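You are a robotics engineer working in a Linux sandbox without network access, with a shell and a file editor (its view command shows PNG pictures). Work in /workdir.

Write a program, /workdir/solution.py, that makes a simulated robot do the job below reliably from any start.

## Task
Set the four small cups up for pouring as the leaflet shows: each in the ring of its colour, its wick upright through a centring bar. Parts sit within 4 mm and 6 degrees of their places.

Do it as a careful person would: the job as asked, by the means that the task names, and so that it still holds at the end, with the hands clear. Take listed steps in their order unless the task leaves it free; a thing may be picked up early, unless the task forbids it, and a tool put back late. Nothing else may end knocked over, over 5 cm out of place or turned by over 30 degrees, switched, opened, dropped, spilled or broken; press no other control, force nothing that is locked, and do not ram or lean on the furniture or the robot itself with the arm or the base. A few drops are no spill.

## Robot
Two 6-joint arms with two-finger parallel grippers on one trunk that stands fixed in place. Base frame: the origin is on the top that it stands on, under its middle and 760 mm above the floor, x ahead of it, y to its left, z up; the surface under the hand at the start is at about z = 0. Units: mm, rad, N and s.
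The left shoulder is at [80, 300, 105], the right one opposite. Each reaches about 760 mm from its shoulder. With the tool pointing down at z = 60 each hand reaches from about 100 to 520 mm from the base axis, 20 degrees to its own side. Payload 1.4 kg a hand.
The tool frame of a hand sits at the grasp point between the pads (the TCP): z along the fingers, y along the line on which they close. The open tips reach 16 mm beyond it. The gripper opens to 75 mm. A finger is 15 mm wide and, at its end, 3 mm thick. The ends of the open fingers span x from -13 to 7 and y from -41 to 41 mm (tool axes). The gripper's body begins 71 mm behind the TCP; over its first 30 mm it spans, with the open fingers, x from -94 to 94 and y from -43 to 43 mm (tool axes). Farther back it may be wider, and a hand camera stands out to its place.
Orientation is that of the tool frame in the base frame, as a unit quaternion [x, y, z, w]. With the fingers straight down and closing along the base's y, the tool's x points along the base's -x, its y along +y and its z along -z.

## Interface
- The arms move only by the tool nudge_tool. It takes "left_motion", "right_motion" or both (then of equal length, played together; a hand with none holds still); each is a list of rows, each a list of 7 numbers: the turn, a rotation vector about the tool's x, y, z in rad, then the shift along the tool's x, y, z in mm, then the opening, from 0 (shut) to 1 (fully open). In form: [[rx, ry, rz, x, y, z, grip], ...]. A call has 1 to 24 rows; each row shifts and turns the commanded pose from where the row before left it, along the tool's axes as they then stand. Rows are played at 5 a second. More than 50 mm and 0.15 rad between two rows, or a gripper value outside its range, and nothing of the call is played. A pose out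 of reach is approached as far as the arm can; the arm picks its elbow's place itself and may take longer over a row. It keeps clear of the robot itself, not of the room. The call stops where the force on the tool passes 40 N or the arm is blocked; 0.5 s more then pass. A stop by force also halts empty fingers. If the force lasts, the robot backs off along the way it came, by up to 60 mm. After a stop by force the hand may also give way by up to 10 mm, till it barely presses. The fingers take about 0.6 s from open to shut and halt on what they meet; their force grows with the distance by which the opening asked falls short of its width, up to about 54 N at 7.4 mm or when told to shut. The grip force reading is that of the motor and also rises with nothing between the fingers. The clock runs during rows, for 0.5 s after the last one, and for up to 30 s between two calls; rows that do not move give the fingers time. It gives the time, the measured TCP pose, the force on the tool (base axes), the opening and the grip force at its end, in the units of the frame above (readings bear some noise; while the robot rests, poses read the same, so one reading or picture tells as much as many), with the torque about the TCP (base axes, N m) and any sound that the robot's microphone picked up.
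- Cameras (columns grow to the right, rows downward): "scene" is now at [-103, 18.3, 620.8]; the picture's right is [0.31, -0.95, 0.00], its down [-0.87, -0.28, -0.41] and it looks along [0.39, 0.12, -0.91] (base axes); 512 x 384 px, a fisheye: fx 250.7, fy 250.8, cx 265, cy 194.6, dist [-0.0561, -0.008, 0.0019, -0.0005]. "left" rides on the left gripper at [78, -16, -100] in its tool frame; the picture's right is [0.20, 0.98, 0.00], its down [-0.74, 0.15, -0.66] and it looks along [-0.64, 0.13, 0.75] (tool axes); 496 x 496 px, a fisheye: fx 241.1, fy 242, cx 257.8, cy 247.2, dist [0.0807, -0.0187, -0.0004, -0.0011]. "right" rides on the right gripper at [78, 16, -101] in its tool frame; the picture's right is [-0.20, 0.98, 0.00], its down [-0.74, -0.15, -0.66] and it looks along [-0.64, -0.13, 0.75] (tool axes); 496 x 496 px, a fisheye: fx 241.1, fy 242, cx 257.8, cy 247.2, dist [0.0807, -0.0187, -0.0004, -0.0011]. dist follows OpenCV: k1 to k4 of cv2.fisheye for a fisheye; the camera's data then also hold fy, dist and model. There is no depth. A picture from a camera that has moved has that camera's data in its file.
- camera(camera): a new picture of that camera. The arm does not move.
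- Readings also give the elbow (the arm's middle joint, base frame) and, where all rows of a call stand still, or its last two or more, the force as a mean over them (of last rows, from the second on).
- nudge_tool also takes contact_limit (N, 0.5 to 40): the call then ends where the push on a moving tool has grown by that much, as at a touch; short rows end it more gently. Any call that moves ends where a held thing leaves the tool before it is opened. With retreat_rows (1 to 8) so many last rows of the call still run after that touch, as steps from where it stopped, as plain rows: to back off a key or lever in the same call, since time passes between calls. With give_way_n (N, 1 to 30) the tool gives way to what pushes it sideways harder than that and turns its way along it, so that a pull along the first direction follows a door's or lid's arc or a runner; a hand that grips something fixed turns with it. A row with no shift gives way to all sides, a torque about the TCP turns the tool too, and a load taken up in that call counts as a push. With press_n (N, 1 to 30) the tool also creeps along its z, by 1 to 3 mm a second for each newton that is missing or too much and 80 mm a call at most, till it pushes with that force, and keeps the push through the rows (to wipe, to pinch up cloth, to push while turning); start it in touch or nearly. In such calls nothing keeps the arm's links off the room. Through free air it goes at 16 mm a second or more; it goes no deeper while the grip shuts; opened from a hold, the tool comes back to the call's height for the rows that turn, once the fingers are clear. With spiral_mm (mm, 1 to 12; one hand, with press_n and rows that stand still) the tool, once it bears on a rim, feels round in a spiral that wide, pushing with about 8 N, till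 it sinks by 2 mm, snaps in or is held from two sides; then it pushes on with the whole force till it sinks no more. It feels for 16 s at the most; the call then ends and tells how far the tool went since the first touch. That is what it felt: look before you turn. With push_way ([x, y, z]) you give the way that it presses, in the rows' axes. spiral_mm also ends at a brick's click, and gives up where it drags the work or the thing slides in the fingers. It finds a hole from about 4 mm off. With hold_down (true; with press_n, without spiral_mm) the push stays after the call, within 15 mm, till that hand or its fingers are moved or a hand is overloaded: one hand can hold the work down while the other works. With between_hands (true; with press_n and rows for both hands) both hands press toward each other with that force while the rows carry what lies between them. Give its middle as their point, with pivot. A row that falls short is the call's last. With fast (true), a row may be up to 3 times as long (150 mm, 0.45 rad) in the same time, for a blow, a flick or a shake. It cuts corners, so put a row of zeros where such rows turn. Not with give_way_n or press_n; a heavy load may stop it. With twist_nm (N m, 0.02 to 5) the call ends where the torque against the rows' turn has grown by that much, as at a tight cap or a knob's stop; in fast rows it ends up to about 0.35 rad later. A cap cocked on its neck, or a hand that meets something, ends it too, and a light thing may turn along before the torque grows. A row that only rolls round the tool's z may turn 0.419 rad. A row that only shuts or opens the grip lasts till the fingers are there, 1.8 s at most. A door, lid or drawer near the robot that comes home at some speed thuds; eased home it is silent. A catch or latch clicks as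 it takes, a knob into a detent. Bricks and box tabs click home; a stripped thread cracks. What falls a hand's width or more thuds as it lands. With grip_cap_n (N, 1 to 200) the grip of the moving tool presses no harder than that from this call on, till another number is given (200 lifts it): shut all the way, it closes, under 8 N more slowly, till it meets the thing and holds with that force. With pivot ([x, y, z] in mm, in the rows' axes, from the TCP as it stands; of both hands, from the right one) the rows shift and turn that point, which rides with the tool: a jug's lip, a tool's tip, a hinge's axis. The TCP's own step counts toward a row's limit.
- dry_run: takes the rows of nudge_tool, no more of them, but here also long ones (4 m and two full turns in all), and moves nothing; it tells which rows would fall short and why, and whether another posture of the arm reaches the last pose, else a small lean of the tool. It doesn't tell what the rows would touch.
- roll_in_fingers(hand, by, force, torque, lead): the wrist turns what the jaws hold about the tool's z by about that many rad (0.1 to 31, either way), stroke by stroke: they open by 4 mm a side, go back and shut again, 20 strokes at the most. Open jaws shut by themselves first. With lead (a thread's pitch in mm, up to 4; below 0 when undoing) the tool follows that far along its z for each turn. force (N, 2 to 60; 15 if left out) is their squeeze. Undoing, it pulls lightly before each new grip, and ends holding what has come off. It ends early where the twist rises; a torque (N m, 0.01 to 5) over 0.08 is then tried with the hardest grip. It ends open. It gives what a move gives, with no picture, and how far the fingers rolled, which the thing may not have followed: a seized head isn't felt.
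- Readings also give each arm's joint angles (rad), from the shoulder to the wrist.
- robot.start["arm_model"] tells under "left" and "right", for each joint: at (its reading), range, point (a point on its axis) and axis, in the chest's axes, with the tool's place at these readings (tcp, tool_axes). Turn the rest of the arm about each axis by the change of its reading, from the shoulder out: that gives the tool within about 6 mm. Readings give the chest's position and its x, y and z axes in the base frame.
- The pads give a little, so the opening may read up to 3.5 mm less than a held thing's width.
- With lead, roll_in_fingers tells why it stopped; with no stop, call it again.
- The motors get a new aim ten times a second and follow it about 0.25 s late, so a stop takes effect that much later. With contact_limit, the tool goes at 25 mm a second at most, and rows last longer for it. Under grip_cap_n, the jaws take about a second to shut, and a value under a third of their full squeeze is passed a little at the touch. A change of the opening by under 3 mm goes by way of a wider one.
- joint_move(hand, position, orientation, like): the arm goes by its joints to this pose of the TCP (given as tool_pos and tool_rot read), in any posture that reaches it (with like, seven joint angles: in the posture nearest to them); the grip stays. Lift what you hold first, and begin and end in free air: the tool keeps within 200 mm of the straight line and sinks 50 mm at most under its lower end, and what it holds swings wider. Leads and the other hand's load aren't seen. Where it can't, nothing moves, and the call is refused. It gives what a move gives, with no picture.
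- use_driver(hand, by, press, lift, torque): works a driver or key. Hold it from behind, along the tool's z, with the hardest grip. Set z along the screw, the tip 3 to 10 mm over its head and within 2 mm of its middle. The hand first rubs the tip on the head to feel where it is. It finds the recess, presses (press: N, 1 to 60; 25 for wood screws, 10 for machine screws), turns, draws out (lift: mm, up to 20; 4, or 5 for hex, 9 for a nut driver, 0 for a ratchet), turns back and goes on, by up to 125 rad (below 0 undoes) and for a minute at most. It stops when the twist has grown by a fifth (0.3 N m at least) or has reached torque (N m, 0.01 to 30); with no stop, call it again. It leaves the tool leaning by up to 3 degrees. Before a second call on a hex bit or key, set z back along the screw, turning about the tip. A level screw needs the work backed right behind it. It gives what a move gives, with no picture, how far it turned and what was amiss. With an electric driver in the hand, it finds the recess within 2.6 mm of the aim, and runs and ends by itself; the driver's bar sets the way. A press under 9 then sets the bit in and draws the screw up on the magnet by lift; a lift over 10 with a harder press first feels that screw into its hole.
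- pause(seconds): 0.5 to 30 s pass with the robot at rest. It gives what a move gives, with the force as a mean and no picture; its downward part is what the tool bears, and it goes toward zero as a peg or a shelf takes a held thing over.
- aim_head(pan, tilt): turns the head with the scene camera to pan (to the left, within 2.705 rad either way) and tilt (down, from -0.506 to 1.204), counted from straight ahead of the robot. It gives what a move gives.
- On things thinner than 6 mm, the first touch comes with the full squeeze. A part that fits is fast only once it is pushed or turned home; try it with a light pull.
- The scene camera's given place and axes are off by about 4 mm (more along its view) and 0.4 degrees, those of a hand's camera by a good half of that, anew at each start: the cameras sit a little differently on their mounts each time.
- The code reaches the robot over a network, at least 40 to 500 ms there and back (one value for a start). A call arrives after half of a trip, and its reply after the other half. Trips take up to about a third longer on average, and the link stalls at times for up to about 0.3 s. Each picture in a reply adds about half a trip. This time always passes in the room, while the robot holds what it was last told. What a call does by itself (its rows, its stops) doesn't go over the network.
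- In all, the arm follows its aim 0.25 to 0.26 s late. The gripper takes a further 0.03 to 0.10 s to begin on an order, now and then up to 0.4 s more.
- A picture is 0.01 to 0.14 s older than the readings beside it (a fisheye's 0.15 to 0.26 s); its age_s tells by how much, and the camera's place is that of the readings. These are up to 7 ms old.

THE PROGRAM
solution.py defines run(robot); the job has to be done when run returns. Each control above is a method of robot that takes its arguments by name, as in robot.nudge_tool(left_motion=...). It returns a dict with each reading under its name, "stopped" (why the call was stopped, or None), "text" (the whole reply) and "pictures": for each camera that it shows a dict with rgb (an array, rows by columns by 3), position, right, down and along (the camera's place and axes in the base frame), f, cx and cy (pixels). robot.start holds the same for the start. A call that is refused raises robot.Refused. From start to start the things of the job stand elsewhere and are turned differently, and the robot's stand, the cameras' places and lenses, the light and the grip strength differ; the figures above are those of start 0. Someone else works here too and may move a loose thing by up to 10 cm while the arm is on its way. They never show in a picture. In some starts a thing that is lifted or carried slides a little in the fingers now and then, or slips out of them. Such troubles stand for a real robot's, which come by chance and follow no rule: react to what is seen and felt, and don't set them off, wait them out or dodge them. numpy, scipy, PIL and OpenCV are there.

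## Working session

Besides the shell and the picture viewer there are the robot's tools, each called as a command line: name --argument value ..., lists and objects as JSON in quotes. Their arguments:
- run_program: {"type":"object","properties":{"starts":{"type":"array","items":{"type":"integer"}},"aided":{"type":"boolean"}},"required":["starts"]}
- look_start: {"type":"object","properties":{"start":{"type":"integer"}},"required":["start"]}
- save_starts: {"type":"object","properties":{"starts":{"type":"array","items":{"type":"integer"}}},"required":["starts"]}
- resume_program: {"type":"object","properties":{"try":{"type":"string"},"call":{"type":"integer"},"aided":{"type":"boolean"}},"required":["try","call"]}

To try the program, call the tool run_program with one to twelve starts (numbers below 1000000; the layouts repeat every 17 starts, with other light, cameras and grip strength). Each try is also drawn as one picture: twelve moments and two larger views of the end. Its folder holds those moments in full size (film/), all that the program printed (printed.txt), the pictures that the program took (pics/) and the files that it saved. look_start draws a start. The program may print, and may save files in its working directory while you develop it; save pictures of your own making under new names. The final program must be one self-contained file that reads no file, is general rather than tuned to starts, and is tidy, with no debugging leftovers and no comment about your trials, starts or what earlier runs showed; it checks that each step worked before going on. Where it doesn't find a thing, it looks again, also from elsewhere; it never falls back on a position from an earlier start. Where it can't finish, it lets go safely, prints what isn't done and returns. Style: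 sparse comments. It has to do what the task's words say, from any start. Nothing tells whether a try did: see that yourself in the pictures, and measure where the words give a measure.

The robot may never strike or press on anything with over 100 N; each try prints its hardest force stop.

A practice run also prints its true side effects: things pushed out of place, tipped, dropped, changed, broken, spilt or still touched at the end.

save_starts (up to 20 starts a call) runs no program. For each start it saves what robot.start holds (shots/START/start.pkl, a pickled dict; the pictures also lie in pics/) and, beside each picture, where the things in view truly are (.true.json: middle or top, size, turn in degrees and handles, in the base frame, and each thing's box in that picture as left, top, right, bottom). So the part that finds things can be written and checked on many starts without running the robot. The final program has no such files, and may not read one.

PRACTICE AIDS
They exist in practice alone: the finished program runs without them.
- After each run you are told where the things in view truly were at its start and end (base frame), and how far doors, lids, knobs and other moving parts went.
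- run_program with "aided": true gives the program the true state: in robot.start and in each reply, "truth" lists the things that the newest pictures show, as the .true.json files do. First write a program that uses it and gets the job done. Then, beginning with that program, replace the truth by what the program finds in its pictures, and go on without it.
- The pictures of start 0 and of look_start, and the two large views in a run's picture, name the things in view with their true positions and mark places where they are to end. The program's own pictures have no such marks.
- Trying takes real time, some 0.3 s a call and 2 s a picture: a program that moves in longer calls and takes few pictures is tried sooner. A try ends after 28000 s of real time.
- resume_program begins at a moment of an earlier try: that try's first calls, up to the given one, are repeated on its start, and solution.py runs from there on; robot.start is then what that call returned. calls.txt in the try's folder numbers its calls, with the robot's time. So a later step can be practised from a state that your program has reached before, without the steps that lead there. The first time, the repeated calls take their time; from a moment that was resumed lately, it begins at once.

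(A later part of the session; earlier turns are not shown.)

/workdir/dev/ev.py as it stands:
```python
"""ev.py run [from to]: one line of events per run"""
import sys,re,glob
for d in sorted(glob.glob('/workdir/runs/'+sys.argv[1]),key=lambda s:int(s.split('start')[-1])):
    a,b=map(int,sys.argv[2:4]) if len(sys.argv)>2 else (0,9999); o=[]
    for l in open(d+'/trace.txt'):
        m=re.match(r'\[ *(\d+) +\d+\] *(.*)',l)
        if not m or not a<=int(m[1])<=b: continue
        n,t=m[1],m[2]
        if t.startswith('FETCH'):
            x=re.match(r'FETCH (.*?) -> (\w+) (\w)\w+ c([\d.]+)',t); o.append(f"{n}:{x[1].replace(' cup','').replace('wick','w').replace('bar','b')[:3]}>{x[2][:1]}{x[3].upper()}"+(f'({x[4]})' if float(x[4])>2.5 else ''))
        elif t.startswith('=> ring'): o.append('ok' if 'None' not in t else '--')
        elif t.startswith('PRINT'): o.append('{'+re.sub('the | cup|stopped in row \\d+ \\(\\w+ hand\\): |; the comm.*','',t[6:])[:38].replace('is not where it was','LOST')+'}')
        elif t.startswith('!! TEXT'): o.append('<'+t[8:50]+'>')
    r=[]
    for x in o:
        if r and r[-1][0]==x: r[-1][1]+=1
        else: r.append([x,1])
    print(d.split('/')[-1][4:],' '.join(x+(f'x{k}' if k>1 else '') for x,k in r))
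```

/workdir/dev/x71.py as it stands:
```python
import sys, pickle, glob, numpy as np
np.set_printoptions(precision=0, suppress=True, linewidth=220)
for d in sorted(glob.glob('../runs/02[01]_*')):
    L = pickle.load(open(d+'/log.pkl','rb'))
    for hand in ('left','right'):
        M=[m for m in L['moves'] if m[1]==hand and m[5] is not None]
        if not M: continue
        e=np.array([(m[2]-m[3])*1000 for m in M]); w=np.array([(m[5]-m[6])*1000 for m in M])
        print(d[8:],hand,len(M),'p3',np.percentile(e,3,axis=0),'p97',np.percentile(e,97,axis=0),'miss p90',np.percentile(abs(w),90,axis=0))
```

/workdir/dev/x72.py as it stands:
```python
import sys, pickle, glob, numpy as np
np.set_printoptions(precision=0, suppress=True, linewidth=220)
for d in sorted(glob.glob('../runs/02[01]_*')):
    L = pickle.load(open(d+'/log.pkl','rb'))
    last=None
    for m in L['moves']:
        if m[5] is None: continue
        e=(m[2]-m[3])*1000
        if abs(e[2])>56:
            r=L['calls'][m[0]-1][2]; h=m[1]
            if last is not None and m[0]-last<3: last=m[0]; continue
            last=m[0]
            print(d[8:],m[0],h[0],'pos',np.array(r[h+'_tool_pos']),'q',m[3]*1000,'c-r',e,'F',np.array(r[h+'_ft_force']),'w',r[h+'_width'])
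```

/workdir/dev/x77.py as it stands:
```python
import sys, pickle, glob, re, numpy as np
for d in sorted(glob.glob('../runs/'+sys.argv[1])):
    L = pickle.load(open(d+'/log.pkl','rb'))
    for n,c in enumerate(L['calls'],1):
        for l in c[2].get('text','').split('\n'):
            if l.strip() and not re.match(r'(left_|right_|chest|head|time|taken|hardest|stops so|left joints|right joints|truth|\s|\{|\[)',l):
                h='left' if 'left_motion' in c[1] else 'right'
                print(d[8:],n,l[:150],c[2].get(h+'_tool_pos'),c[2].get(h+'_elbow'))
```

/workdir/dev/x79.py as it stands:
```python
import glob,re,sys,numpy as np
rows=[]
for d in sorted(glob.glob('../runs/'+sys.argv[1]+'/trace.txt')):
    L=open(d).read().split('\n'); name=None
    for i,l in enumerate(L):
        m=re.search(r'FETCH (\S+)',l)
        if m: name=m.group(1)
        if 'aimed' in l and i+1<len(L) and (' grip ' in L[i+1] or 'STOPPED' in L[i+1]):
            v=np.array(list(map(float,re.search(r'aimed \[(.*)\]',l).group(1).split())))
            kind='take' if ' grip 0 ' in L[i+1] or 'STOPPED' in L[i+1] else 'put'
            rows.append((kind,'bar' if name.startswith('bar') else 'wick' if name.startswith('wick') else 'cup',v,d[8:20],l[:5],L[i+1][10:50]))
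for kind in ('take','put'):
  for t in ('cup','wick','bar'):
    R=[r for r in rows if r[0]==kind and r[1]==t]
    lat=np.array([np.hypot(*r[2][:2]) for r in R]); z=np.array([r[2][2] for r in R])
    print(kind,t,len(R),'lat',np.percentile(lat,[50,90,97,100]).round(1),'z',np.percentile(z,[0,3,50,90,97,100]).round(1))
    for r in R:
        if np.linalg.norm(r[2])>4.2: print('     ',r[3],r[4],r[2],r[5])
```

run_program --starts '[203,187,186,184,190,193,195,198]' --aided true

```text
start 203: the program ran to its end; ended at 1078 s after 501 calls; force stops 0; side effects: none; picture: runs/023_start203/film.png
truly, at the start (base frame, mm): pouring jig middle [226.0, -18.0, 14.0], turned -79.0 degrees; small casting cup middle [140.0, 161.0, 25.0], turned -93.0 degrees; short waxed wick middle [220.0, -348.0, 52.0], turned -90.0 degrees; wick centring bar middle [170.0, -249.0, 11.0], turned -114.0 degrees; small casting cup middle [139.0, 296.0, 25.0], turned -94.0 degrees; short waxed wick middle [280.0, -348.0, 52.0], turned -90.0 degrees; wick centring bar middle [408.0, -399.0, 11.0], turned -166.0 degrees; small casting cup middle [436.0, 177.0, 40.0], turned -95.0 degrees; short waxed wick middle [340.0, -348.0, 52.0], turned -90.0 degrees; wick centring bar middle [399.0, -243.0, 15.0], turned 52.0 degrees; small casting cup middle [333.0, 294.0, 40.0], turned -24.0 degrees; short waxed wick middle [400.0, -348.0, 52.0], turned -90.0 degrees; wick centring bar middle [460.0, -230.0, 6.0], turned -92.0 degrees; wick bar board middle [310.0, -290.0, 5.0], turned -90.0 degrees; casting cup board middle [323.0, 213.0, 5.0], turned -91.0 degrees; craft stick middle [382.0, 415.0, 1.0], turned -66.0 degrees
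truly, at the end (base frame, mm): pouring jig middle [226.0, -18.0, 14.0], turned -79.0 degrees; small casting cup middle [264.0, 37.0, 41.0], turned -4.0 degrees; short waxed wick middle [172.0, 21.0, 57.0], turned 2.0 degrees; wick centring bar middle [174.0, 20.0, 75.0], turned -81.0 degrees; small casting cup middle [281.0, -55.0, 41.0], turned -96.0 degrees; short waxed wick middle [264.0, 38.0, 57.0], turned -27.0 degrees; wick centring bar middle [281.0, -55.0, 75.0], turned -80.0 degrees; small casting cup middle [172.0, 19.0, 41.0], turned -141.0 degrees; short waxed wick middle [190.0, -73.0, 57.0], turned -31.0 degrees; wick centring bar middle [264.0, 36.0, 75.0], turned 101.0 degrees; small casting cup middle [189.0, -73.0, 41.0], turned -89.0 degrees; short waxed wick middle [282.0, -54.0, 57.0], turned -48.0 degrees; wick centring bar middle [189.0, -73.0, 75.0], turned 98.0 degrees; sponge middle [25.0, -680.0, 16.0]; kitchen scale tare button middle [-36.0, 725.0, 19.0], slid to -0.0 (shut 0.0, open 2.0); craft stick middle [270.0, 435.0, 1.0], turned -92.0 degrees
truly, parts that move: kitchen scale tare button slides from 0 (shut) to 2 (open) mm: -0 at the start, -0 to -0 on the way, -0 at the end; left hot plate heat dial turns from 210 (shut) to 0 (open) degrees: 210 at the start, 210 to 210 on the way, 210 at the end
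all cups, wicks and bars are in place

start 187: the program ran to its end; ended at 850 s after 421 calls; force stops 0; side effects: none; picture: runs/023_start187/film.png
truly, at the start (base frame, mm): pouring jig middle [256.0, 93.0, 14.0], turned -91.0 degrees; small casting cup middle [201.0, 283.0, 40.0], turned 160.0 degrees; wick centring bar middle [197.0, -121.0, 15.0], turned -139.0 degrees; small casting cup middle [207.0, 380.0, 40.0], turned 94.0 degrees; short waxed wick middle [280.0, -198.0, 52.0], turned -90.0 degrees; wick centring bar middle [340.0, -70.0, 15.0], turned -179.0 degrees; small casting cup middle [322.0, 265.0, 40.0], turned -161.0 degrees; short waxed wick middle [340.0, -198.0, 52.0], turned -90.0 degrees; wick centring bar middle [421.0, 75.0, 6.0], turned 63.0 degrees; small casting cup middle [477.0, 359.0, 35.0], turned -140.0 degrees; short waxed wick middle [400.0, -198.0, 52.0], turned -90.0 degrees; wick centring bar middle [420.0, -135.0, 15.0], turned 58.0 degrees; steel wax pitcher middle [413.0, -426.0, 48.0], turned 60.0 degrees; casting cup board middle [309.0, 345.0, 5.0], turned -96.0 degrees; left hot plate heat dial middle [523.0, -395.0, 43.0], turned to 210.0 degrees (shut 210.0, open 0.0); wick bar board middle [310.0, -140.0, 5.0], turned -90.0 degrees
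truly, at the end (base frame, mm): pouring jig middle [256.0, 93.0, 14.0], turned -91.0 degrees; small casting cup middle [304.0, 138.0, 41.0], turned 116.0 degrees; short waxed wick middle [209.0, 139.0, 57.0], turned -31.0 degrees; wick centring bar middle [209.0, 47.0, 75.0], turned -93.0 degrees; small casting cup middle [303.0, 44.0, 41.0], turned 2.0 degrees; short waxed wick middle [209.0, 46.0, 57.0], turned -63.0 degrees; wick centring bar middle [303.0, 139.0, 75.0], turned 89.0 degrees; small casting cup middle [210.0, 140.0, 41.0], turned 160.0 degrees; short waxed wick middle [304.0, 138.0, 57.0], turned -45.0 degrees; wick centring bar middle [209.0, 140.0, 75.0], turned 90.0 degrees; small casting cup middle [208.0, 47.0, 41.0], turned -108.0 degrees; short waxed wick middle [303.0, 45.0, 57.0], turned -55.0 degrees; wick centring bar middle [301.0, 44.0, 75.0], turned 89.0 degrees; sponge middle [25.0, -530.0, 16.0]; candle snuffer middle [58.0, -670.0, 15.0], turned 174.0 degrees; trivet middle [250.0, -610.0, 9.0], turned -85.0 degrees
truly, parts that move: left hot plate heat dial turns from 210 (shut) to 0 (open) degrees: 210 at the start, 210 to 210 on the way, 210 at the end; kitchen scale tare button slides from 0 (shut) to 2 (open) mm: -0 at the start, -0 to -0 on the way, -0 at the end
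all cups, wicks and bars are in place

start 186: the program ran to its end; ended at 1416 s after 598 calls; force stops 0; side effects: none; picture: runs/023_start186/film.png
truly, at the start (base frame, mm): pouring jig middle [226.0, -18.0, 14.0], turned -79.0 degrees; small casting cup middle [140.0, 161.0, 25.0], turned -93.0 degrees; short waxed wick middle [220.0, -348.0, 52.0], turned -90.0 degrees; wick centring bar middle [170.0, -249.0, 11.0], turned -114.0 degrees; small casting cup middle [139.0, 296.0, 25.0], turned -94.0 degrees; short waxed wick middle [280.0, -348.0, 52.0], turned -90.0 degrees; wick centring bar middle [408.0, -399.0, 11.0], turned -166.0 degrees; small casting cup middle [436.0, 177.0, 40.0], turned -95.0 degrees; short waxed wick middle [340.0, -348.0, 52.0], turned -90.0 degrees; wick centring bar middle [399.0, -243.0, 15.0], turned 52.0 degrees; small casting cup middle [333.0, 294.0, 40.0], turned -24.0 degrees; short waxed wick middle [400.0, -348.0, 52.0], turned -90.0 degrees; wick centring bar middle [460.0, -230.0, 6.0], turned -92.0 degrees; wick bar board middle [310.0, -290.0, 5.0], turned -90.0 degrees; casting cup board middle [323.0, 213.0, 5.0], turned -91.0 degrees; craft stick middle [382.0, 415.0, 1.0], turned -66.0 degrees
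truly, at the end (base frame, mm): pouring jig middle [226.0, -18.0, 14.0], turned -79.0 degrees; small casting cup middle [264.0, 37.0, 41.0], turned -3.0 degrees; short waxed wick middle [173.0, 19.0, 57.0], turned 13.0 degrees; wick centring bar middle [172.0, 18.0, 75.0], turned -80.0 degrees; small casting cup middle [281.0, -55.0, 41.0], turned -126.0 degrees; short waxed wick middle [264.0, 35.0, 57.0], turned -25.0 degrees; wick centring bar middle [280.0, -55.0, 75.0], turned -79.0 degrees; small casting cup middle [172.0, 19.0, 41.0], turned -135.0 degrees; short waxed wick middle [190.0, -74.0, 57.0], turned -22.0 degrees; wick centring bar middle [264.0, 36.0, 75.0], turned 103.0 degrees; small casting cup middle [189.0, -74.0, 41.0], turned -79.0 degrees; wick centring bar middle [189.0, -74.0, 75.0], turned 101.0 degrees; sponge middle [25.0, -680.0, 16.0]; kitchen scale tare button middle [-36.0, 725.0, 19.0], slid to -0.0 (shut 0.0, open 2.0); craft stick middle [270.0, 435.0, 1.0], turned -92.0 degrees; kitchen scale middle [50.0, 780.0, 9.0], turned -90.0 degrees
truly, parts that move: left hot plate heat dial turns from 210 (shut) to 0 (open) degrees: 210 at the start, 210 to 210 on the way, 210 at the end; kitchen scale tare button slides from 0 (shut) to 2 (open) mm: -0 at the start, -0 to -0 on the way, -0 at the end
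all cups, wicks and bars are in place

start 184: the program ran to its end; ended at 843 s after 424 calls; force stops 0; side effects: none; picture: runs/023_start184/film.png
truly, at the start (base frame, mm): pouring jig middle [230.0, 107.0, 14.0], turned -106.0 degrees; small casting cup middle [237.0, 299.0, 40.0], turned 35.0 degrees; short waxed wick middle [221.0, -187.0, 52.0], turned -94.0 degrees; wick centring bar middle [43.0, -122.0, 6.0], turned 82.0 degrees; small casting cup middle [230.0, 429.0, 40.0], turned 78.0 degrees; short waxed wick middle [281.0, -191.0, 52.0], turned -94.0 degrees; wick centring bar middle [263.0, -83.0, 15.0], turned 142.0 degrees; small casting cup middle [493.0, 431.0, 25.0], turned -87.0 degrees; short waxed wick middle [341.0, -195.0, 52.0], turned -94.0 degrees; wick centring bar middle [437.0, -97.0, 15.0], turned 148.0 degrees; small casting cup middle [328.0, 519.0, 25.0], turned -6.0 degrees; short waxed wick middle [401.0, -198.0, 52.0], turned -94.0 degrees; wick centring bar middle [490.0, -224.0, 6.0], turned -4.0 degrees; steel wax pitcher middle [413.0, -426.0, 48.0], turned 60.0 degrees; casting cup board middle [307.0, 364.0, 5.0], turned -89.0 degrees; left hot plate heat dial middle [523.0, -395.0, 43.0], turned to 210.0 degrees (shut 210.0, open 0.0)
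truly, at the end (base frame, mm): pouring jig middle [230.0, 107.0, 14.0], turned -106.0 degrees; small casting cup middle [289.0, 138.0, 41.0], turned 25.0 degrees; short waxed wick middle [198.0, 166.0, 57.0], turned -39.0 degrees; wick centring bar middle [173.0, 75.0, 75.0], turned 74.0 degrees; small casting cup middle [262.0, 48.0, 41.0], turned -1.0 degrees; short waxed wick middle [289.0, 139.0, 57.0], turned -56.0 degrees; wick centring bar middle [198.0, 164.0, 75.0], turned 73.0 degrees; small casting cup middle [198.0, 164.0, 41.0], turned -104.0 degrees; short waxed wick middle [173.0, 77.0, 57.0], turned -43.0 degrees; wick centring bar middle [288.0, 138.0, 75.0], turned -106.0 degrees; small casting cup middle [173.0, 75.0, 41.0], turned -108.0 degrees; wick centring bar middle [262.0, 49.0, 75.0], turned 74.0 degrees; sponge middle [25.0, -530.0, 16.0]; candle snuffer middle [58.0, -670.0, 15.0], turned 174.0 degrees; trivet middle [250.0, -610.0, 9.0], turned -85.0 degrees; steel wax pitcher middle [399.0, -637.0, 48.0], turned 30.0 degrees
truly, parts that move: left hot plate heat dial turns from 210 (shut) to 0 (open) degrees: 210 at the start, 210 to 210 on the way, 210 at the end; kitchen scale tare button slides from 0 (shut) to 2 (open) mm: -0 at the start, -0 to -0 on the way, -0 at the end
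all cups, wicks and bars are in place

start 190: the program ran to its end; ended at 906 s after 449 calls; force stops 0; side effects: none; picture: runs/023_start190/film.png
truly, at the start (base frame, mm): pouring jig middle [274.0, 117.0, 14.0], turned -92.0 degrees; small casting cup middle [382.0, 301.0, 40.0], turned 169.0 degrees; short waxed wick middle [232.0, -180.0, 52.0], turned -88.0 degrees; wick centring bar middle [182.0, -124.0, 12.0], turned -23.0 degrees; small casting cup middle [491.0, 379.0, 25.0], turned -26.0 degrees; short waxed wick middle [292.0, -178.0, 52.0], turned -88.0 degrees; wick centring bar middle [450.0, -229.0, 11.0], turned 61.0 degrees; small casting cup middle [183.0, 464.0, 40.0], turned -157.0 degrees; short waxed wick middle [352.0, -176.0, 52.0], turned -88.0 degrees; wick centring bar middle [373.0, -265.0, 6.0], turned 45.0 degrees; small casting cup middle [334.0, 411.0, 40.0], turned -110.0 degrees; short waxed wick middle [412.0, -175.0, 52.0], turned -88.0 degrees; wick centring bar middle [428.0, -108.0, 15.0], turned 67.0 degrees; steel wax pitcher middle [413.0, -426.0, 48.0], turned 60.0 degrees; casting cup board middle [305.0, 378.0, 5.0], turned -92.0 degrees; left hot plate heat dial middle [523.0, -395.0, 43.0], turned to 210.0 degrees (shut 210.0, open 0.0)
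truly, at the end (base frame, mm): pouring jig middle [274.0, 117.0, 14.0], turned -92.0 degrees; small casting cup middle [323.0, 163.0, 41.0], turned 139.0 degrees; short waxed wick middle [225.0, 70.0, 57.0], turned -46.0 degrees; wick centring bar middle [227.0, 165.0, 75.0], turned -92.0 degrees; small casting cup middle [319.0, 69.0, 41.0], turned -39.0 degrees; short waxed wick middle [228.0, 166.0, 57.0], turned -55.0 degrees; wick centring bar middle [320.0, 68.0, 75.0], turned 88.0 degrees; small casting cup middle [229.0, 165.0, 41.0], turned 95.0 degrees; short waxed wick middle [323.0, 164.0, 57.0], turned -57.0 degrees; wick centring bar middle [225.0, 70.0, 75.0], turned 88.0 degrees; small casting cup middle [225.0, 71.0, 41.0], turned 163.0 degrees; wick centring bar middle [323.0, 163.0, 75.0], turned 89.0 degrees; sponge middle [25.0, -530.0, 16.0]; candle snuffer middle [58.0, -670.0, 15.0], turned 174.0 degrees; trivet middle [250.0, -610.0, 9.0], turned -85.0 degrees; casting cup board middle [305.0, 378.0, 5.0], turned -92.0 degrees
truly, parts that move: left hot plate heat dial turns from 210 (shut) to 0 (open) degrees: 210 at the start, 210 to 210 on the way, 210 at the end
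all cups, wicks and bars are in place

start 193: the program ran to its end; ended at 1287 s after 509 calls; force stops 0; side effects: none; picture: runs/023_start193/film.png
truly, at the start (base frame, mm): pouring jig middle [216.0, -165.0, 14.0], turned -84.0 degrees; small casting cup middle [427.0, 56.0, 40.0], turned 173.0 degrees; short waxed wick middle [216.0, -490.0, 52.0], turned -91.0 degrees; wick centring bar middle [27.0, -463.0, 6.0], turned 101.0 degrees; small casting cup middle [146.0, -7.0, 25.0], turned -82.0 degrees; short waxed wick middle [276.0, -492.0, 52.0], turned -91.0 degrees; wick centring bar middle [328.0, -412.0, 15.0], turned -13.0 degrees; small casting cup middle [264.0, 135.0, 40.0], turned 144.0 degrees; short waxed wick middle [336.0, -493.0, 52.0], turned -91.0 degrees; wick centring bar middle [510.0, -418.0, 6.0], turned 153.0 degrees; small casting cup middle [415.0, 147.0, 40.0], turned -77.0 degrees; wick centring bar middle [405.0, -415.0, 15.0], turned -82.0 degrees; craft stick middle [382.0, 265.0, 1.0], turned -66.0 degrees; craft stick middle [337.0, 297.0, 1.0], turned -81.0 degrees; craft stick middle [312.0, 269.0, 1.0], turned -88.0 degrees; craft stick middle [297.0, 291.0, 1.0], turned -90.0 degrees
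truly, at the end (base frame, mm): pouring jig middle [216.0, -165.0, 14.0], turned -84.0 degrees; small casting cup middle [259.0, -113.0, 41.0], turned 76.0 degrees; short waxed wick middle [165.0, -124.0, 57.0], turned 20.0 degrees; wick centring bar middle [268.0, -207.0, 75.0], turned -84.0 degrees; small casting cup middle [268.0, -207.0, 41.0], turned -174.0 degrees; short waxed wick middle [258.0, -113.0, 57.0], turned -11.0 degrees; wick centring bar middle [165.0, -123.0, 75.0], turned 97.0 degrees; small casting cup middle [165.0, -123.0, 41.0], turned 124.0 degrees; wick centring bar middle [258.0, -113.0, 75.0], turned -83.0 degrees; small casting cup middle [174.0, -216.0, 41.0], turned -124.0 degrees; wick centring bar middle [174.0, -216.0, 75.0], turned 98.0 degrees; kitchen scale middle [50.0, 630.0, 9.0], turned -90.0 degrees; kitchen scale tare button middle [-36.0, 575.0, 19.0], slid to -0.0 (shut 0.0, open 2.0); wick bar board middle [307.0, -435.0, 5.0], turned -91.0 degrees; sponge middle [25.0, -830.0, 16.0]; craft stick middle [270.0, 285.0, 1.0], turned -92.0 degrees
truly, parts that move: kitchen scale tare button slides from 0 (shut) to 2 (open) mm: -0 at the start, -0 to -0 on the way, -0 at the end
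all cups, wicks and bars are in place

start 195: the program ran to its end; ended at 1198 s after 511 calls; force stops 0; side effects: wicking cup blue broken; picture: runs/023_start195/film.png
truly, at the start (base frame, mm): pouring jig middle [249.0, 105.0, 14.0], turned -75.0 degrees; small casting cup middle [301.0, 317.0, 40.0], turned 163.0 degrees; short waxed wick middle [223.0, -241.0, 52.0], turned -85.0 degrees; wick centring bar middle [187.0, -174.0, 15.0], turned 82.0 degrees; small casting cup middle [174.0, 447.0, 40.0], turned 11.0 degrees; short waxed wick middle [282.0, -235.0, 52.0], turned -85.0 degrees; wick centring bar middle [308.0, -92.0, 15.0], turned -22.0 degrees; small casting cup middle [403.0, 349.0, 40.0], turned -13.0 degrees; short waxed wick middle [342.0, -230.0, 52.0], turned -85.0 degrees; wick centring bar middle [347.0, -153.0, 15.0], turned -158.0 degrees; small casting cup middle [408.0, 443.0, 40.0], turned -150.0 degrees; short waxed wick middle [402.0, -224.0, 52.0], turned -85.0 degrees; wick centring bar middle [468.0, -269.0, 6.0], turned 46.0 degrees; steel wax pitcher middle [413.0, -426.0, 48.0], turned 60.0 degrees; casting cup board middle [292.0, 382.0, 5.0], turned -91.0 degrees; wick bar board middle [307.0, -175.0, 5.0], turned -85.0 degrees
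truly, at the end (base frame, mm): pouring jig middle [249.0, 105.0, 14.0], turned -75.0 degrees; small casting cup middle [283.0, 163.0, 41.0], turned 126.0 degrees; short waxed wick middle [191.0, 136.0, 57.0], turned -5.0 degrees; wick centring bar middle [216.0, 49.0, 77.0], turned 105.0 degrees; small casting cup middle [306.0, 72.0, 41.0], turned -91.0 degrees; short waxed wick middle [282.0, 161.0, 57.0], turned -52.0 degrees; wick centring bar middle [189.0, 137.0, 75.0], turned -74.0 degrees; small casting cup middle [191.0, 138.0, 41.0], turned -97.0 degrees; wick centring bar middle [281.0, 163.0, 75.0], turned -74.0 degrees; small casting cup middle [217.0, 47.0, 41.0], turned 133.0 degrees; short waxed wick middle [305.0, 70.0, 57.0], turned -39.0 degrees; wick centring bar middle [305.0, 69.0, 77.0], turned 105.0 degrees; sponge middle [25.0, -530.0, 16.0]; candle snuffer middle [58.0, -670.0, 15.0], turned 174.0 degrees; trivet middle [250.0, -610.0, 9.0], turned -85.0 degrees; casting cup board middle [292.0, 382.0, 5.0], turned -91.0 degrees
truly, parts that move: left hot plate heat dial turns from 210 (shut) to 0 (open) degrees: 210 at the start, 210 to 210 on the way, 210 at the end; kitchen scale tare button slides from 0 (shut) to 2 (open) mm: -0 at the start, -0 to -0 on the way, -0 at the end
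all cups, wicks and bars are in place

start 198: the program ran to its end; ended at 994 s after 508 calls; force stops 0; side effects: none; picture: runs/023_start198/film.png
truly, at the start (base frame, mm): pouring jig middle [247.0, 119.0, 14.0], turned -80.0 degrees; small casting cup middle [267.0, 293.0, 40.0], turned -85.0 degrees; short waxed wick middle [219.0, -196.0, 52.0], turned -87.0 degrees; wick centring bar middle [74.0, -117.0, 6.0], turned -88.0 degrees; small casting cup middle [193.0, 421.0, 40.0], turned 127.0 degrees; short waxed wick middle [278.0, -193.0, 52.0], turned -87.0 degrees; wick centring bar middle [273.0, -95.0, 15.0], turned -92.0 degrees; small casting cup middle [489.0, 363.0, 25.0], turned -91.0 degrees; short waxed wick middle [338.0, -189.0, 52.0], turned -87.0 degrees; wick centring bar middle [333.0, -91.0, 15.0], turned -85.0 degrees; small casting cup middle [367.0, 526.0, 25.0], turned 13.0 degrees; short waxed wick middle [398.0, -186.0, 52.0], turned -87.0 degrees; wick centring bar middle [414.0, -106.0, 15.0], turned 6.0 degrees; steel wax pitcher middle [413.0, -426.0, 48.0], turned 60.0 degrees; casting cup board middle [310.0, 370.0, 5.0], turned -90.0 degrees; wick bar board middle [305.0, -133.0, 5.0], turned -87.0 degrees
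truly, at the end (base frame, mm): pouring jig middle [247.0, 119.0, 14.0], turned -80.0 degrees; small casting cup middle [286.0, 173.0, 41.0], turned -119.0 degrees; short waxed wick middle [191.0, 156.0, 57.0], turned -23.0 degrees; wick centring bar middle [209.0, 64.0, 75.0], turned -81.0 degrees; small casting cup middle [301.0, 80.0, 41.0], turned 32.0 degrees; short waxed wick middle [286.0, 172.0, 57.0], turned -46.0 degrees; wick centring bar middle [286.0, 171.0, 77.0], turned -80.0 degrees; small casting cup middle [193.0, 157.0, 41.0], turned -66.0 degrees; short waxed wick middle [210.0, 63.0, 57.0], turned -37.0 degrees; wick centring bar middle [192.0, 157.0, 75.0], turned -80.0 degrees; small casting cup middle [208.0, 64.0, 41.0], turned -90.0 degrees; short waxed wick middle [302.0, 80.0, 57.0], turned -48.0 degrees; wick centring bar middle [301.0, 80.0, 75.0], turned 100.0 degrees; sponge middle [25.0, -530.0, 16.0]; candle snuffer middle [58.0, -670.0, 15.0], turned 174.0 degrees; trivet middle [250.0, -610.0, 9.0], turned -85.0 degrees
truly, parts that move: left hot plate heat dial turns from 210 (shut) to 0 (open) degrees: 210 at the start, 210 to 210 on the way, 210 at the end; kitchen scale tare button slides from 0 (shut) to 2 (open) mm: -0 at the start, -0 to -0 on the way, -0 at the end
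all cups, wicks and bars are in place
```

```bash
cd /workdir/dev; cp ../solution.py sol023.py; python ev.py '023*' | cut -c1-700; python x77.py '023*' | cut -c1-250; sed -i "s/'..\/runs\/02\[01\]_\*'/'..\/runs\/'+sys.argv[1]/" x71.py x72.py; python x71.py '023*'; python x79.py '023*'
```

```text
start184 52:pin>pL(4.6) ok 79:blu>bL {blue LOST} 85:blu>bL ok 112:gre>gL(6.2) -- 136:gre>gL(2.8) ok 159:ora>oL ok 179:w0>gR ok 208:w2>oR ok 238:w1>pR ok 265:w3>bR ok 294:b0>gL ok 324:b1>oR ok 362:b3>pR ok 388:b2>bR(2.7) ok {alls, wicks and bars are in place}
start186 54:pin>pL ok 80:blu>bL(10.4) {hand finds no way in} 83:gre>gL ok 105:ora>oL(5.9) -- 133:ora>oL ok {no way to take blue} 167:blu>bL(12.5) {hand finds no way in} {no way to take blue} 179:blu>bL(14.0) {left arm stopped: held thing left tool} {blue has left fingers} 201:blu>bL(7.4) -- 223:blu>bR ok 250:w1>gR ok 281:w2>oR ok 309:w3>pR ok 333:w0>bR ok 363:b3>gL(8.6) {bar has met something on its way down} -- 427:w1>gR ok 459:b3>gL ok 490:b0>oR ok 522:b2>pR(3.4) ok 554:b1>bR(4.5) ok {alls, wicks and bars are in place}
start187 46:pin>pL(7.7) -- 72:pin>pL(2.8) {jig LOST} ok 100:gre>gL ok 121:b2>NL(6.1) -- 144:ora>oL ok {no way to take bar} 168:blu>bL ok 192:w0>gR ok 221:w3>oR ok 250:w1>pR ok 280:w2>bR ok 309:b2>gL ok 337:b0>oL ok 361:b3>pR ok 390:b1>bR ok {alls, wicks and bars are in place}
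start190 53:pin>pL ok 79:blu>bL(6.8) -- 101:blu>bL(2.6) ok 127:gre>gL ok 153:ora>oL ok 171:w1>gR {wick has met something on its way down} -- 210:w1>gL ok 240:w0>oR ok 271:w3>pR ok 292:w2>bR ok 322:b3>gL ok 357:b0>oR ok 390:b1>pR ok 422:b2>bR ok {alls, wicks and bars are in place}
start193 48:pin>pL ok 73:blu>bR(6.0) -- 98:blu>bR ok 120:gre>gL ok 147:ora>oL {orange LOST} 152:ora>oL ok 174:w1>gR ok 204:w0>oR ok 232:w2>pR ok 258:w3>bR ok 290:b0>gR ok 321:b1>pR -- 365:b1>NR(7.4) -- 395:b1>pR ok 424:b3>oR(10.8) {bar LOST} 435:b2>oR ok 465:b3>bR ok {alls, wicks and bars are in place}
start195 53:pin>pL ok 72:blu>bL <heard: crack> ok 98:gre>gL ok 119:ora>oL ok 140:w1>oR ok 171:w2>gR ok 201:w0>pR ok 234:w3>bR -- 269:b1>gL ok 301:b0>oR ok 355:b3>bL -- 404:b3>NL(6.0) -- 433:b3>pL ok 474:b2>bR(3.8) ok {alls, wicks and bars are in place}
start198 60:pin>pL(4.2) ok 94:blu>bL ok 115:gre>gL(5.9) -- 139:gre>gL(2.6) ok 165:ora>oL ok 184:w3>gR ok 211:w0>oR -- 254:w0>oL ok 288:w1>pR ok 318:w2>bR ok 354:b1>oL ok 387:b0>gL ok 413:b2>bR ok 441:b3>pL <left hand out of reach, approached as far > {left arm fell short} 454:b3>pR(3.6) {hand finds no way in} {no way to take bar} 464:b3>pL(3.9) ok {alls, wicks and bars are in place}
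start203 45:pin>pL ok 69:blu>bL(10.6) {hand finds no way in} 72:gre>gL ok 95:ora>oL(5.9) -- 115:ora>oL ok {no way to take blue} 144:blu>bL(13.8) {no free way for left arm} 148:blu>bL(15.3) {left arm stopped: arm was blocked (for} -- 197:blu>bR(3.1) ok 230:w0>gR ok 255:w1>oR ok 284:w2>pR ok 308:w3>bR ok 339:b0>gL(8.3) <left hand out of reach, approached as far > {left arm fell short} 347:b0>gL(9.9) ok 379:b2>oR ok 413:b3>pR ok {no way to take bar} 454:b1>bR ok {alls, wicks and bars are in place}
023_start186 194 stopped in row 24 (left hand): the held thing left the tool; the commanded pose is now the measured one [227.5, 260.0, 109.1] [63.9, 294.9, 370.9]
023_start195 81 heard: crack [170.7, 448.3, 98.4] [42.1, 280.4, 366.3]
023_start198 452 left hand out of reach, approached as far as the arm can: row 5 (row 5: the arm would meet the robot's body; short by 6.0 mm and 0.0 rad) [56.2, -146.5, 41.8] [59.1, 139.7, 329.8]
023_start203 172 the left forearm leant on something, up to 17 N [236.9, 207.1, 48.0] [75.9, 240.9, 365.9]
023_start203 173 the left forearm leant on something, up to 23 N [238.3, 207.5, 48.1] [79.7, 239.6, 367.5]
023_start203 174 the left forearm leant on something, up to 12 N [238.6, 207.3, 48.3] [79.7, 239.6, 367.5]
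023_start203 175 the left forearm leant on something, up to 17 N [238.9, 207.6, 49.2] [79.7, 239.6, 367.5]
023_start203 176 the left forearm leant on something, up to 27 N [238.7, 207.7, 49.1] [79.7, 239.6, 367.5]
023_start203 177 the left forearm leant on something, up to 59 N [242.0, 203.9, 50.9] [78.1, 239.9, 365.0]
023_start203 177 stopped in row 1 (left hand): the arm was blocked (forearm on something outside); the commanded pose is now the measured one [242.0, 203.9, 50.9] [78.1, 239.9, 365.0]
023_start203 178 the left forearm leant on something, up to 41 N [76.3, -549.7, 211.8] [55.7, -273.8, 365.0]
023_start203 345 left hand out of reach, approached as far as the arm can: row 4 (row 4: the arm would meet the other arm; short by 5.0 mm and 0.017 rad) [173.6, -238.5, 276.7] [97.7, 128.0, 316.8]
023_start184 left 99 p3 [-14. -36. -33. -34. -23. -18.] p97 [14. 27. 23. 25. 25. 21.] miss p90 [ 6.  8. 12. 10.  8.  7.]
023_start184 right 147 p3 [-10. -44. -28. -31. -22. -17.] p97 [12. 28. 30. 29. 21. 18.] miss p90 [ 7. 10. 17. 12.  7.  7.]
023_start186 left 160 p3 [-13. -34. -26. -37. -22. -21.] p97 [12. 25. 23. 35. 22. 22.] miss p90 [ 9.  9. 11. 12.  8.  9.]
023_start186 right 181 p3 [-14. -40. -30. -35. -24. -23.] p97 [10. 24. 34. 29. 26. 17.] miss p90 [ 7.  8. 12. 10.  7.  8.]
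023_start187 left 119 p3 [-11. -33. -29. -26. -20. -18.] p97 [10. 26. 19. 26. 19. 17.] miss p90 [ 5.  8.  9. 11.  7.  9.]
023_start187 right 114 p3 [-12. -42. -38. -27. -24. -19.] p97 [10. 33. 24. 31. 25. 19.] miss p90 [ 5.  9. 16. 10.  6.  7.]
023_start190 left 111 p3 [-15. -35. -30. -31. -21. -20.] p97 [13. 27. 24. 29. 20. 18.] miss p90 [6. 8. 9. 9. 6. 7.]
023_start190 right 139 p3 [ -8. -41. -31. -28. -21. -18.] p97 [ 7. 31. 27. 29. 23. 20.] miss p90 [ 5.  9. 16. 12.  6.  8.]
023_start193 left 73 p3 [-10. -35. -38. -24. -19. -16.] p97 [10. 33. 21. 32. 21. 20.] miss p90 [ 7.  9. 13. 11. 15. 10.]
023_start193 right 197 p3 [-13. -32. -24. -42. -18. -22.] p97 [11. 25. 24. 27. 19. 20.] miss p90 [7. 6. 9. 8. 7. 7.]
023_start195 left 155 p3 [-13. -38. -40. -34. -18. -22.] p97 [12. 35. 31. 27. 21. 23.] miss p90 [ 7.  9. 17. 12.  6.  7.]
023_start195 right 141 p3 [-12. -41. -33. -28. -25. -24.] p97 [13. 32. 31. 29. 22. 22.] miss p90 [ 6. 12. 13. 11.  7.  8.]
023_start198 left 172 p3 [-13. -39. -29. -29. -26. -22.] p97 [13. 29. 21. 28. 25. 22.] miss p90 [ 7.  9. 11. 11.  7.  8.]
023_start198 right 118 p3 [-12. -42. -30. -27. -19. -22.] p97 [ 9. 29. 24. 26. 20. 23.] miss p90 [ 7. 10. 14. 12.  7.  9.]
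023_start203 left 120 p3 [-11. -45. -27. -66. -21. -37.] p97 [16. 50. 30. 36. 47. 24.] miss p90 [11. 17. 14. 20. 10. 14.]
023_start203 right 175 p3 [-10. -36. -32. -45. -26. -20.] p97 [ 9. 29. 28. 32. 25. 15.] miss p90 [ 6.  8. 11. 10.  7.  7.]
take cup 43 lat [0.8 1.3 1.4 1.6] z [-1.5 -1.3  0.   1.3  1.8  1.9]
take wick 35 lat [0.6 1.3 1.4 1.4] z [-2.2 -1.8 -0.2  0.8  1.1  1.2]
take bar 38 lat [0.8 1.4 2.3 2.5] z [-1.3 -1.   0.2  1.8  2.7  2.7]
put cup 41 lat [0.6 1.1 1.4 1.4] z [-2.  -0.9  0.3  1.3  1.7 10.9]
      023_start203 [193  [ 0.4  0.8 10.9] ]    grip 48 w 74.6 f 0.0
put wick 35 lat [0.8 1.3 1.3 1.6] z [-1.5 -1.2  0.2  1.4  2.7  3.7]
put bar 38 lat [0.7 1.  1.2 2.2] z [-1.5 -1.3  0.   1.2  1.7  2.4]
```

```bash
cd /workdir; ls; wc -l src/*.py solution.py; ls dev | head -100
```

```text
build.sh
dev
pics
runs
shots
solution.py
src
start0
   180 src/a_geom.py
   244 src/b_view.py
   297 src/c_things.py
   242 src/d_arm.py
    81 src/e_room.py
   226 src/f_world.py
   110 src/g_plan.py
   489 src/h_job.py
  1983 solution.py
  3852 total
a.png
bars.pkl
base.py
c1.txt
cal_006_start1.pkl
cal_006_start16.pkl
calib2.py
cand.pkl
cr.py
cupbench.py
e1.py
ev.py
ex1.py
ex2.py
ex3.py
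ex4.py
ex_common.py
exp14.py
exp15.py
exp16.py
exp18.py
exp19.py
fails.py
fit_006_start1.pkl
fit_006_start16.pkl
found.pkl
grips.py
held.pkl
hist.py
lay.py
lib.py
m.png
m2.png
m7.py
m_1.png
m_6.png
mock.py
mont.py
moves.pkl
onjig.pkl
onjig.py
ov0.png
ov1.png
ov2.png
p1.py
p2.py
picks.pkl
replay.py
rl.py
seat.pkl
selfdata.py
selfx.npy
sol013.py
sol017.py
sol020.py
sol021.py
sol023.py
src_020b
src_021
sub.py
sw_007_start0.pkl
sw_007_start0.png
sw_007_start10.pkl
sw_007_start10.png
sw_007_start11.pkl
sw_007_start11.png
sw_007_start13.pkl
sw_007_start13.png
sw_007_start14.pkl
sw_007_start14.png
sw_007_start15.pkl
sw_007_start15.png
sw_007_start16.pkl
sw_007_start16.png
sw_007_start3.pkl
sw_007_start3.png
sw_007_start4.pkl
sw_007_start4.png
sw_007_start6.pkl
sw_007_start6.png
sw_007_start7.pkl
sw_007_start7.png
sw_007_start9.pkl
sw_007_start9.png
t1.py
t2.py
t3.py
t4.py
t5.py
t6.py
t7.py
t8.py
t9.py
tr.sh
u1.py
u10.py
u2.py
u3.py
u4.py
u5.py
```

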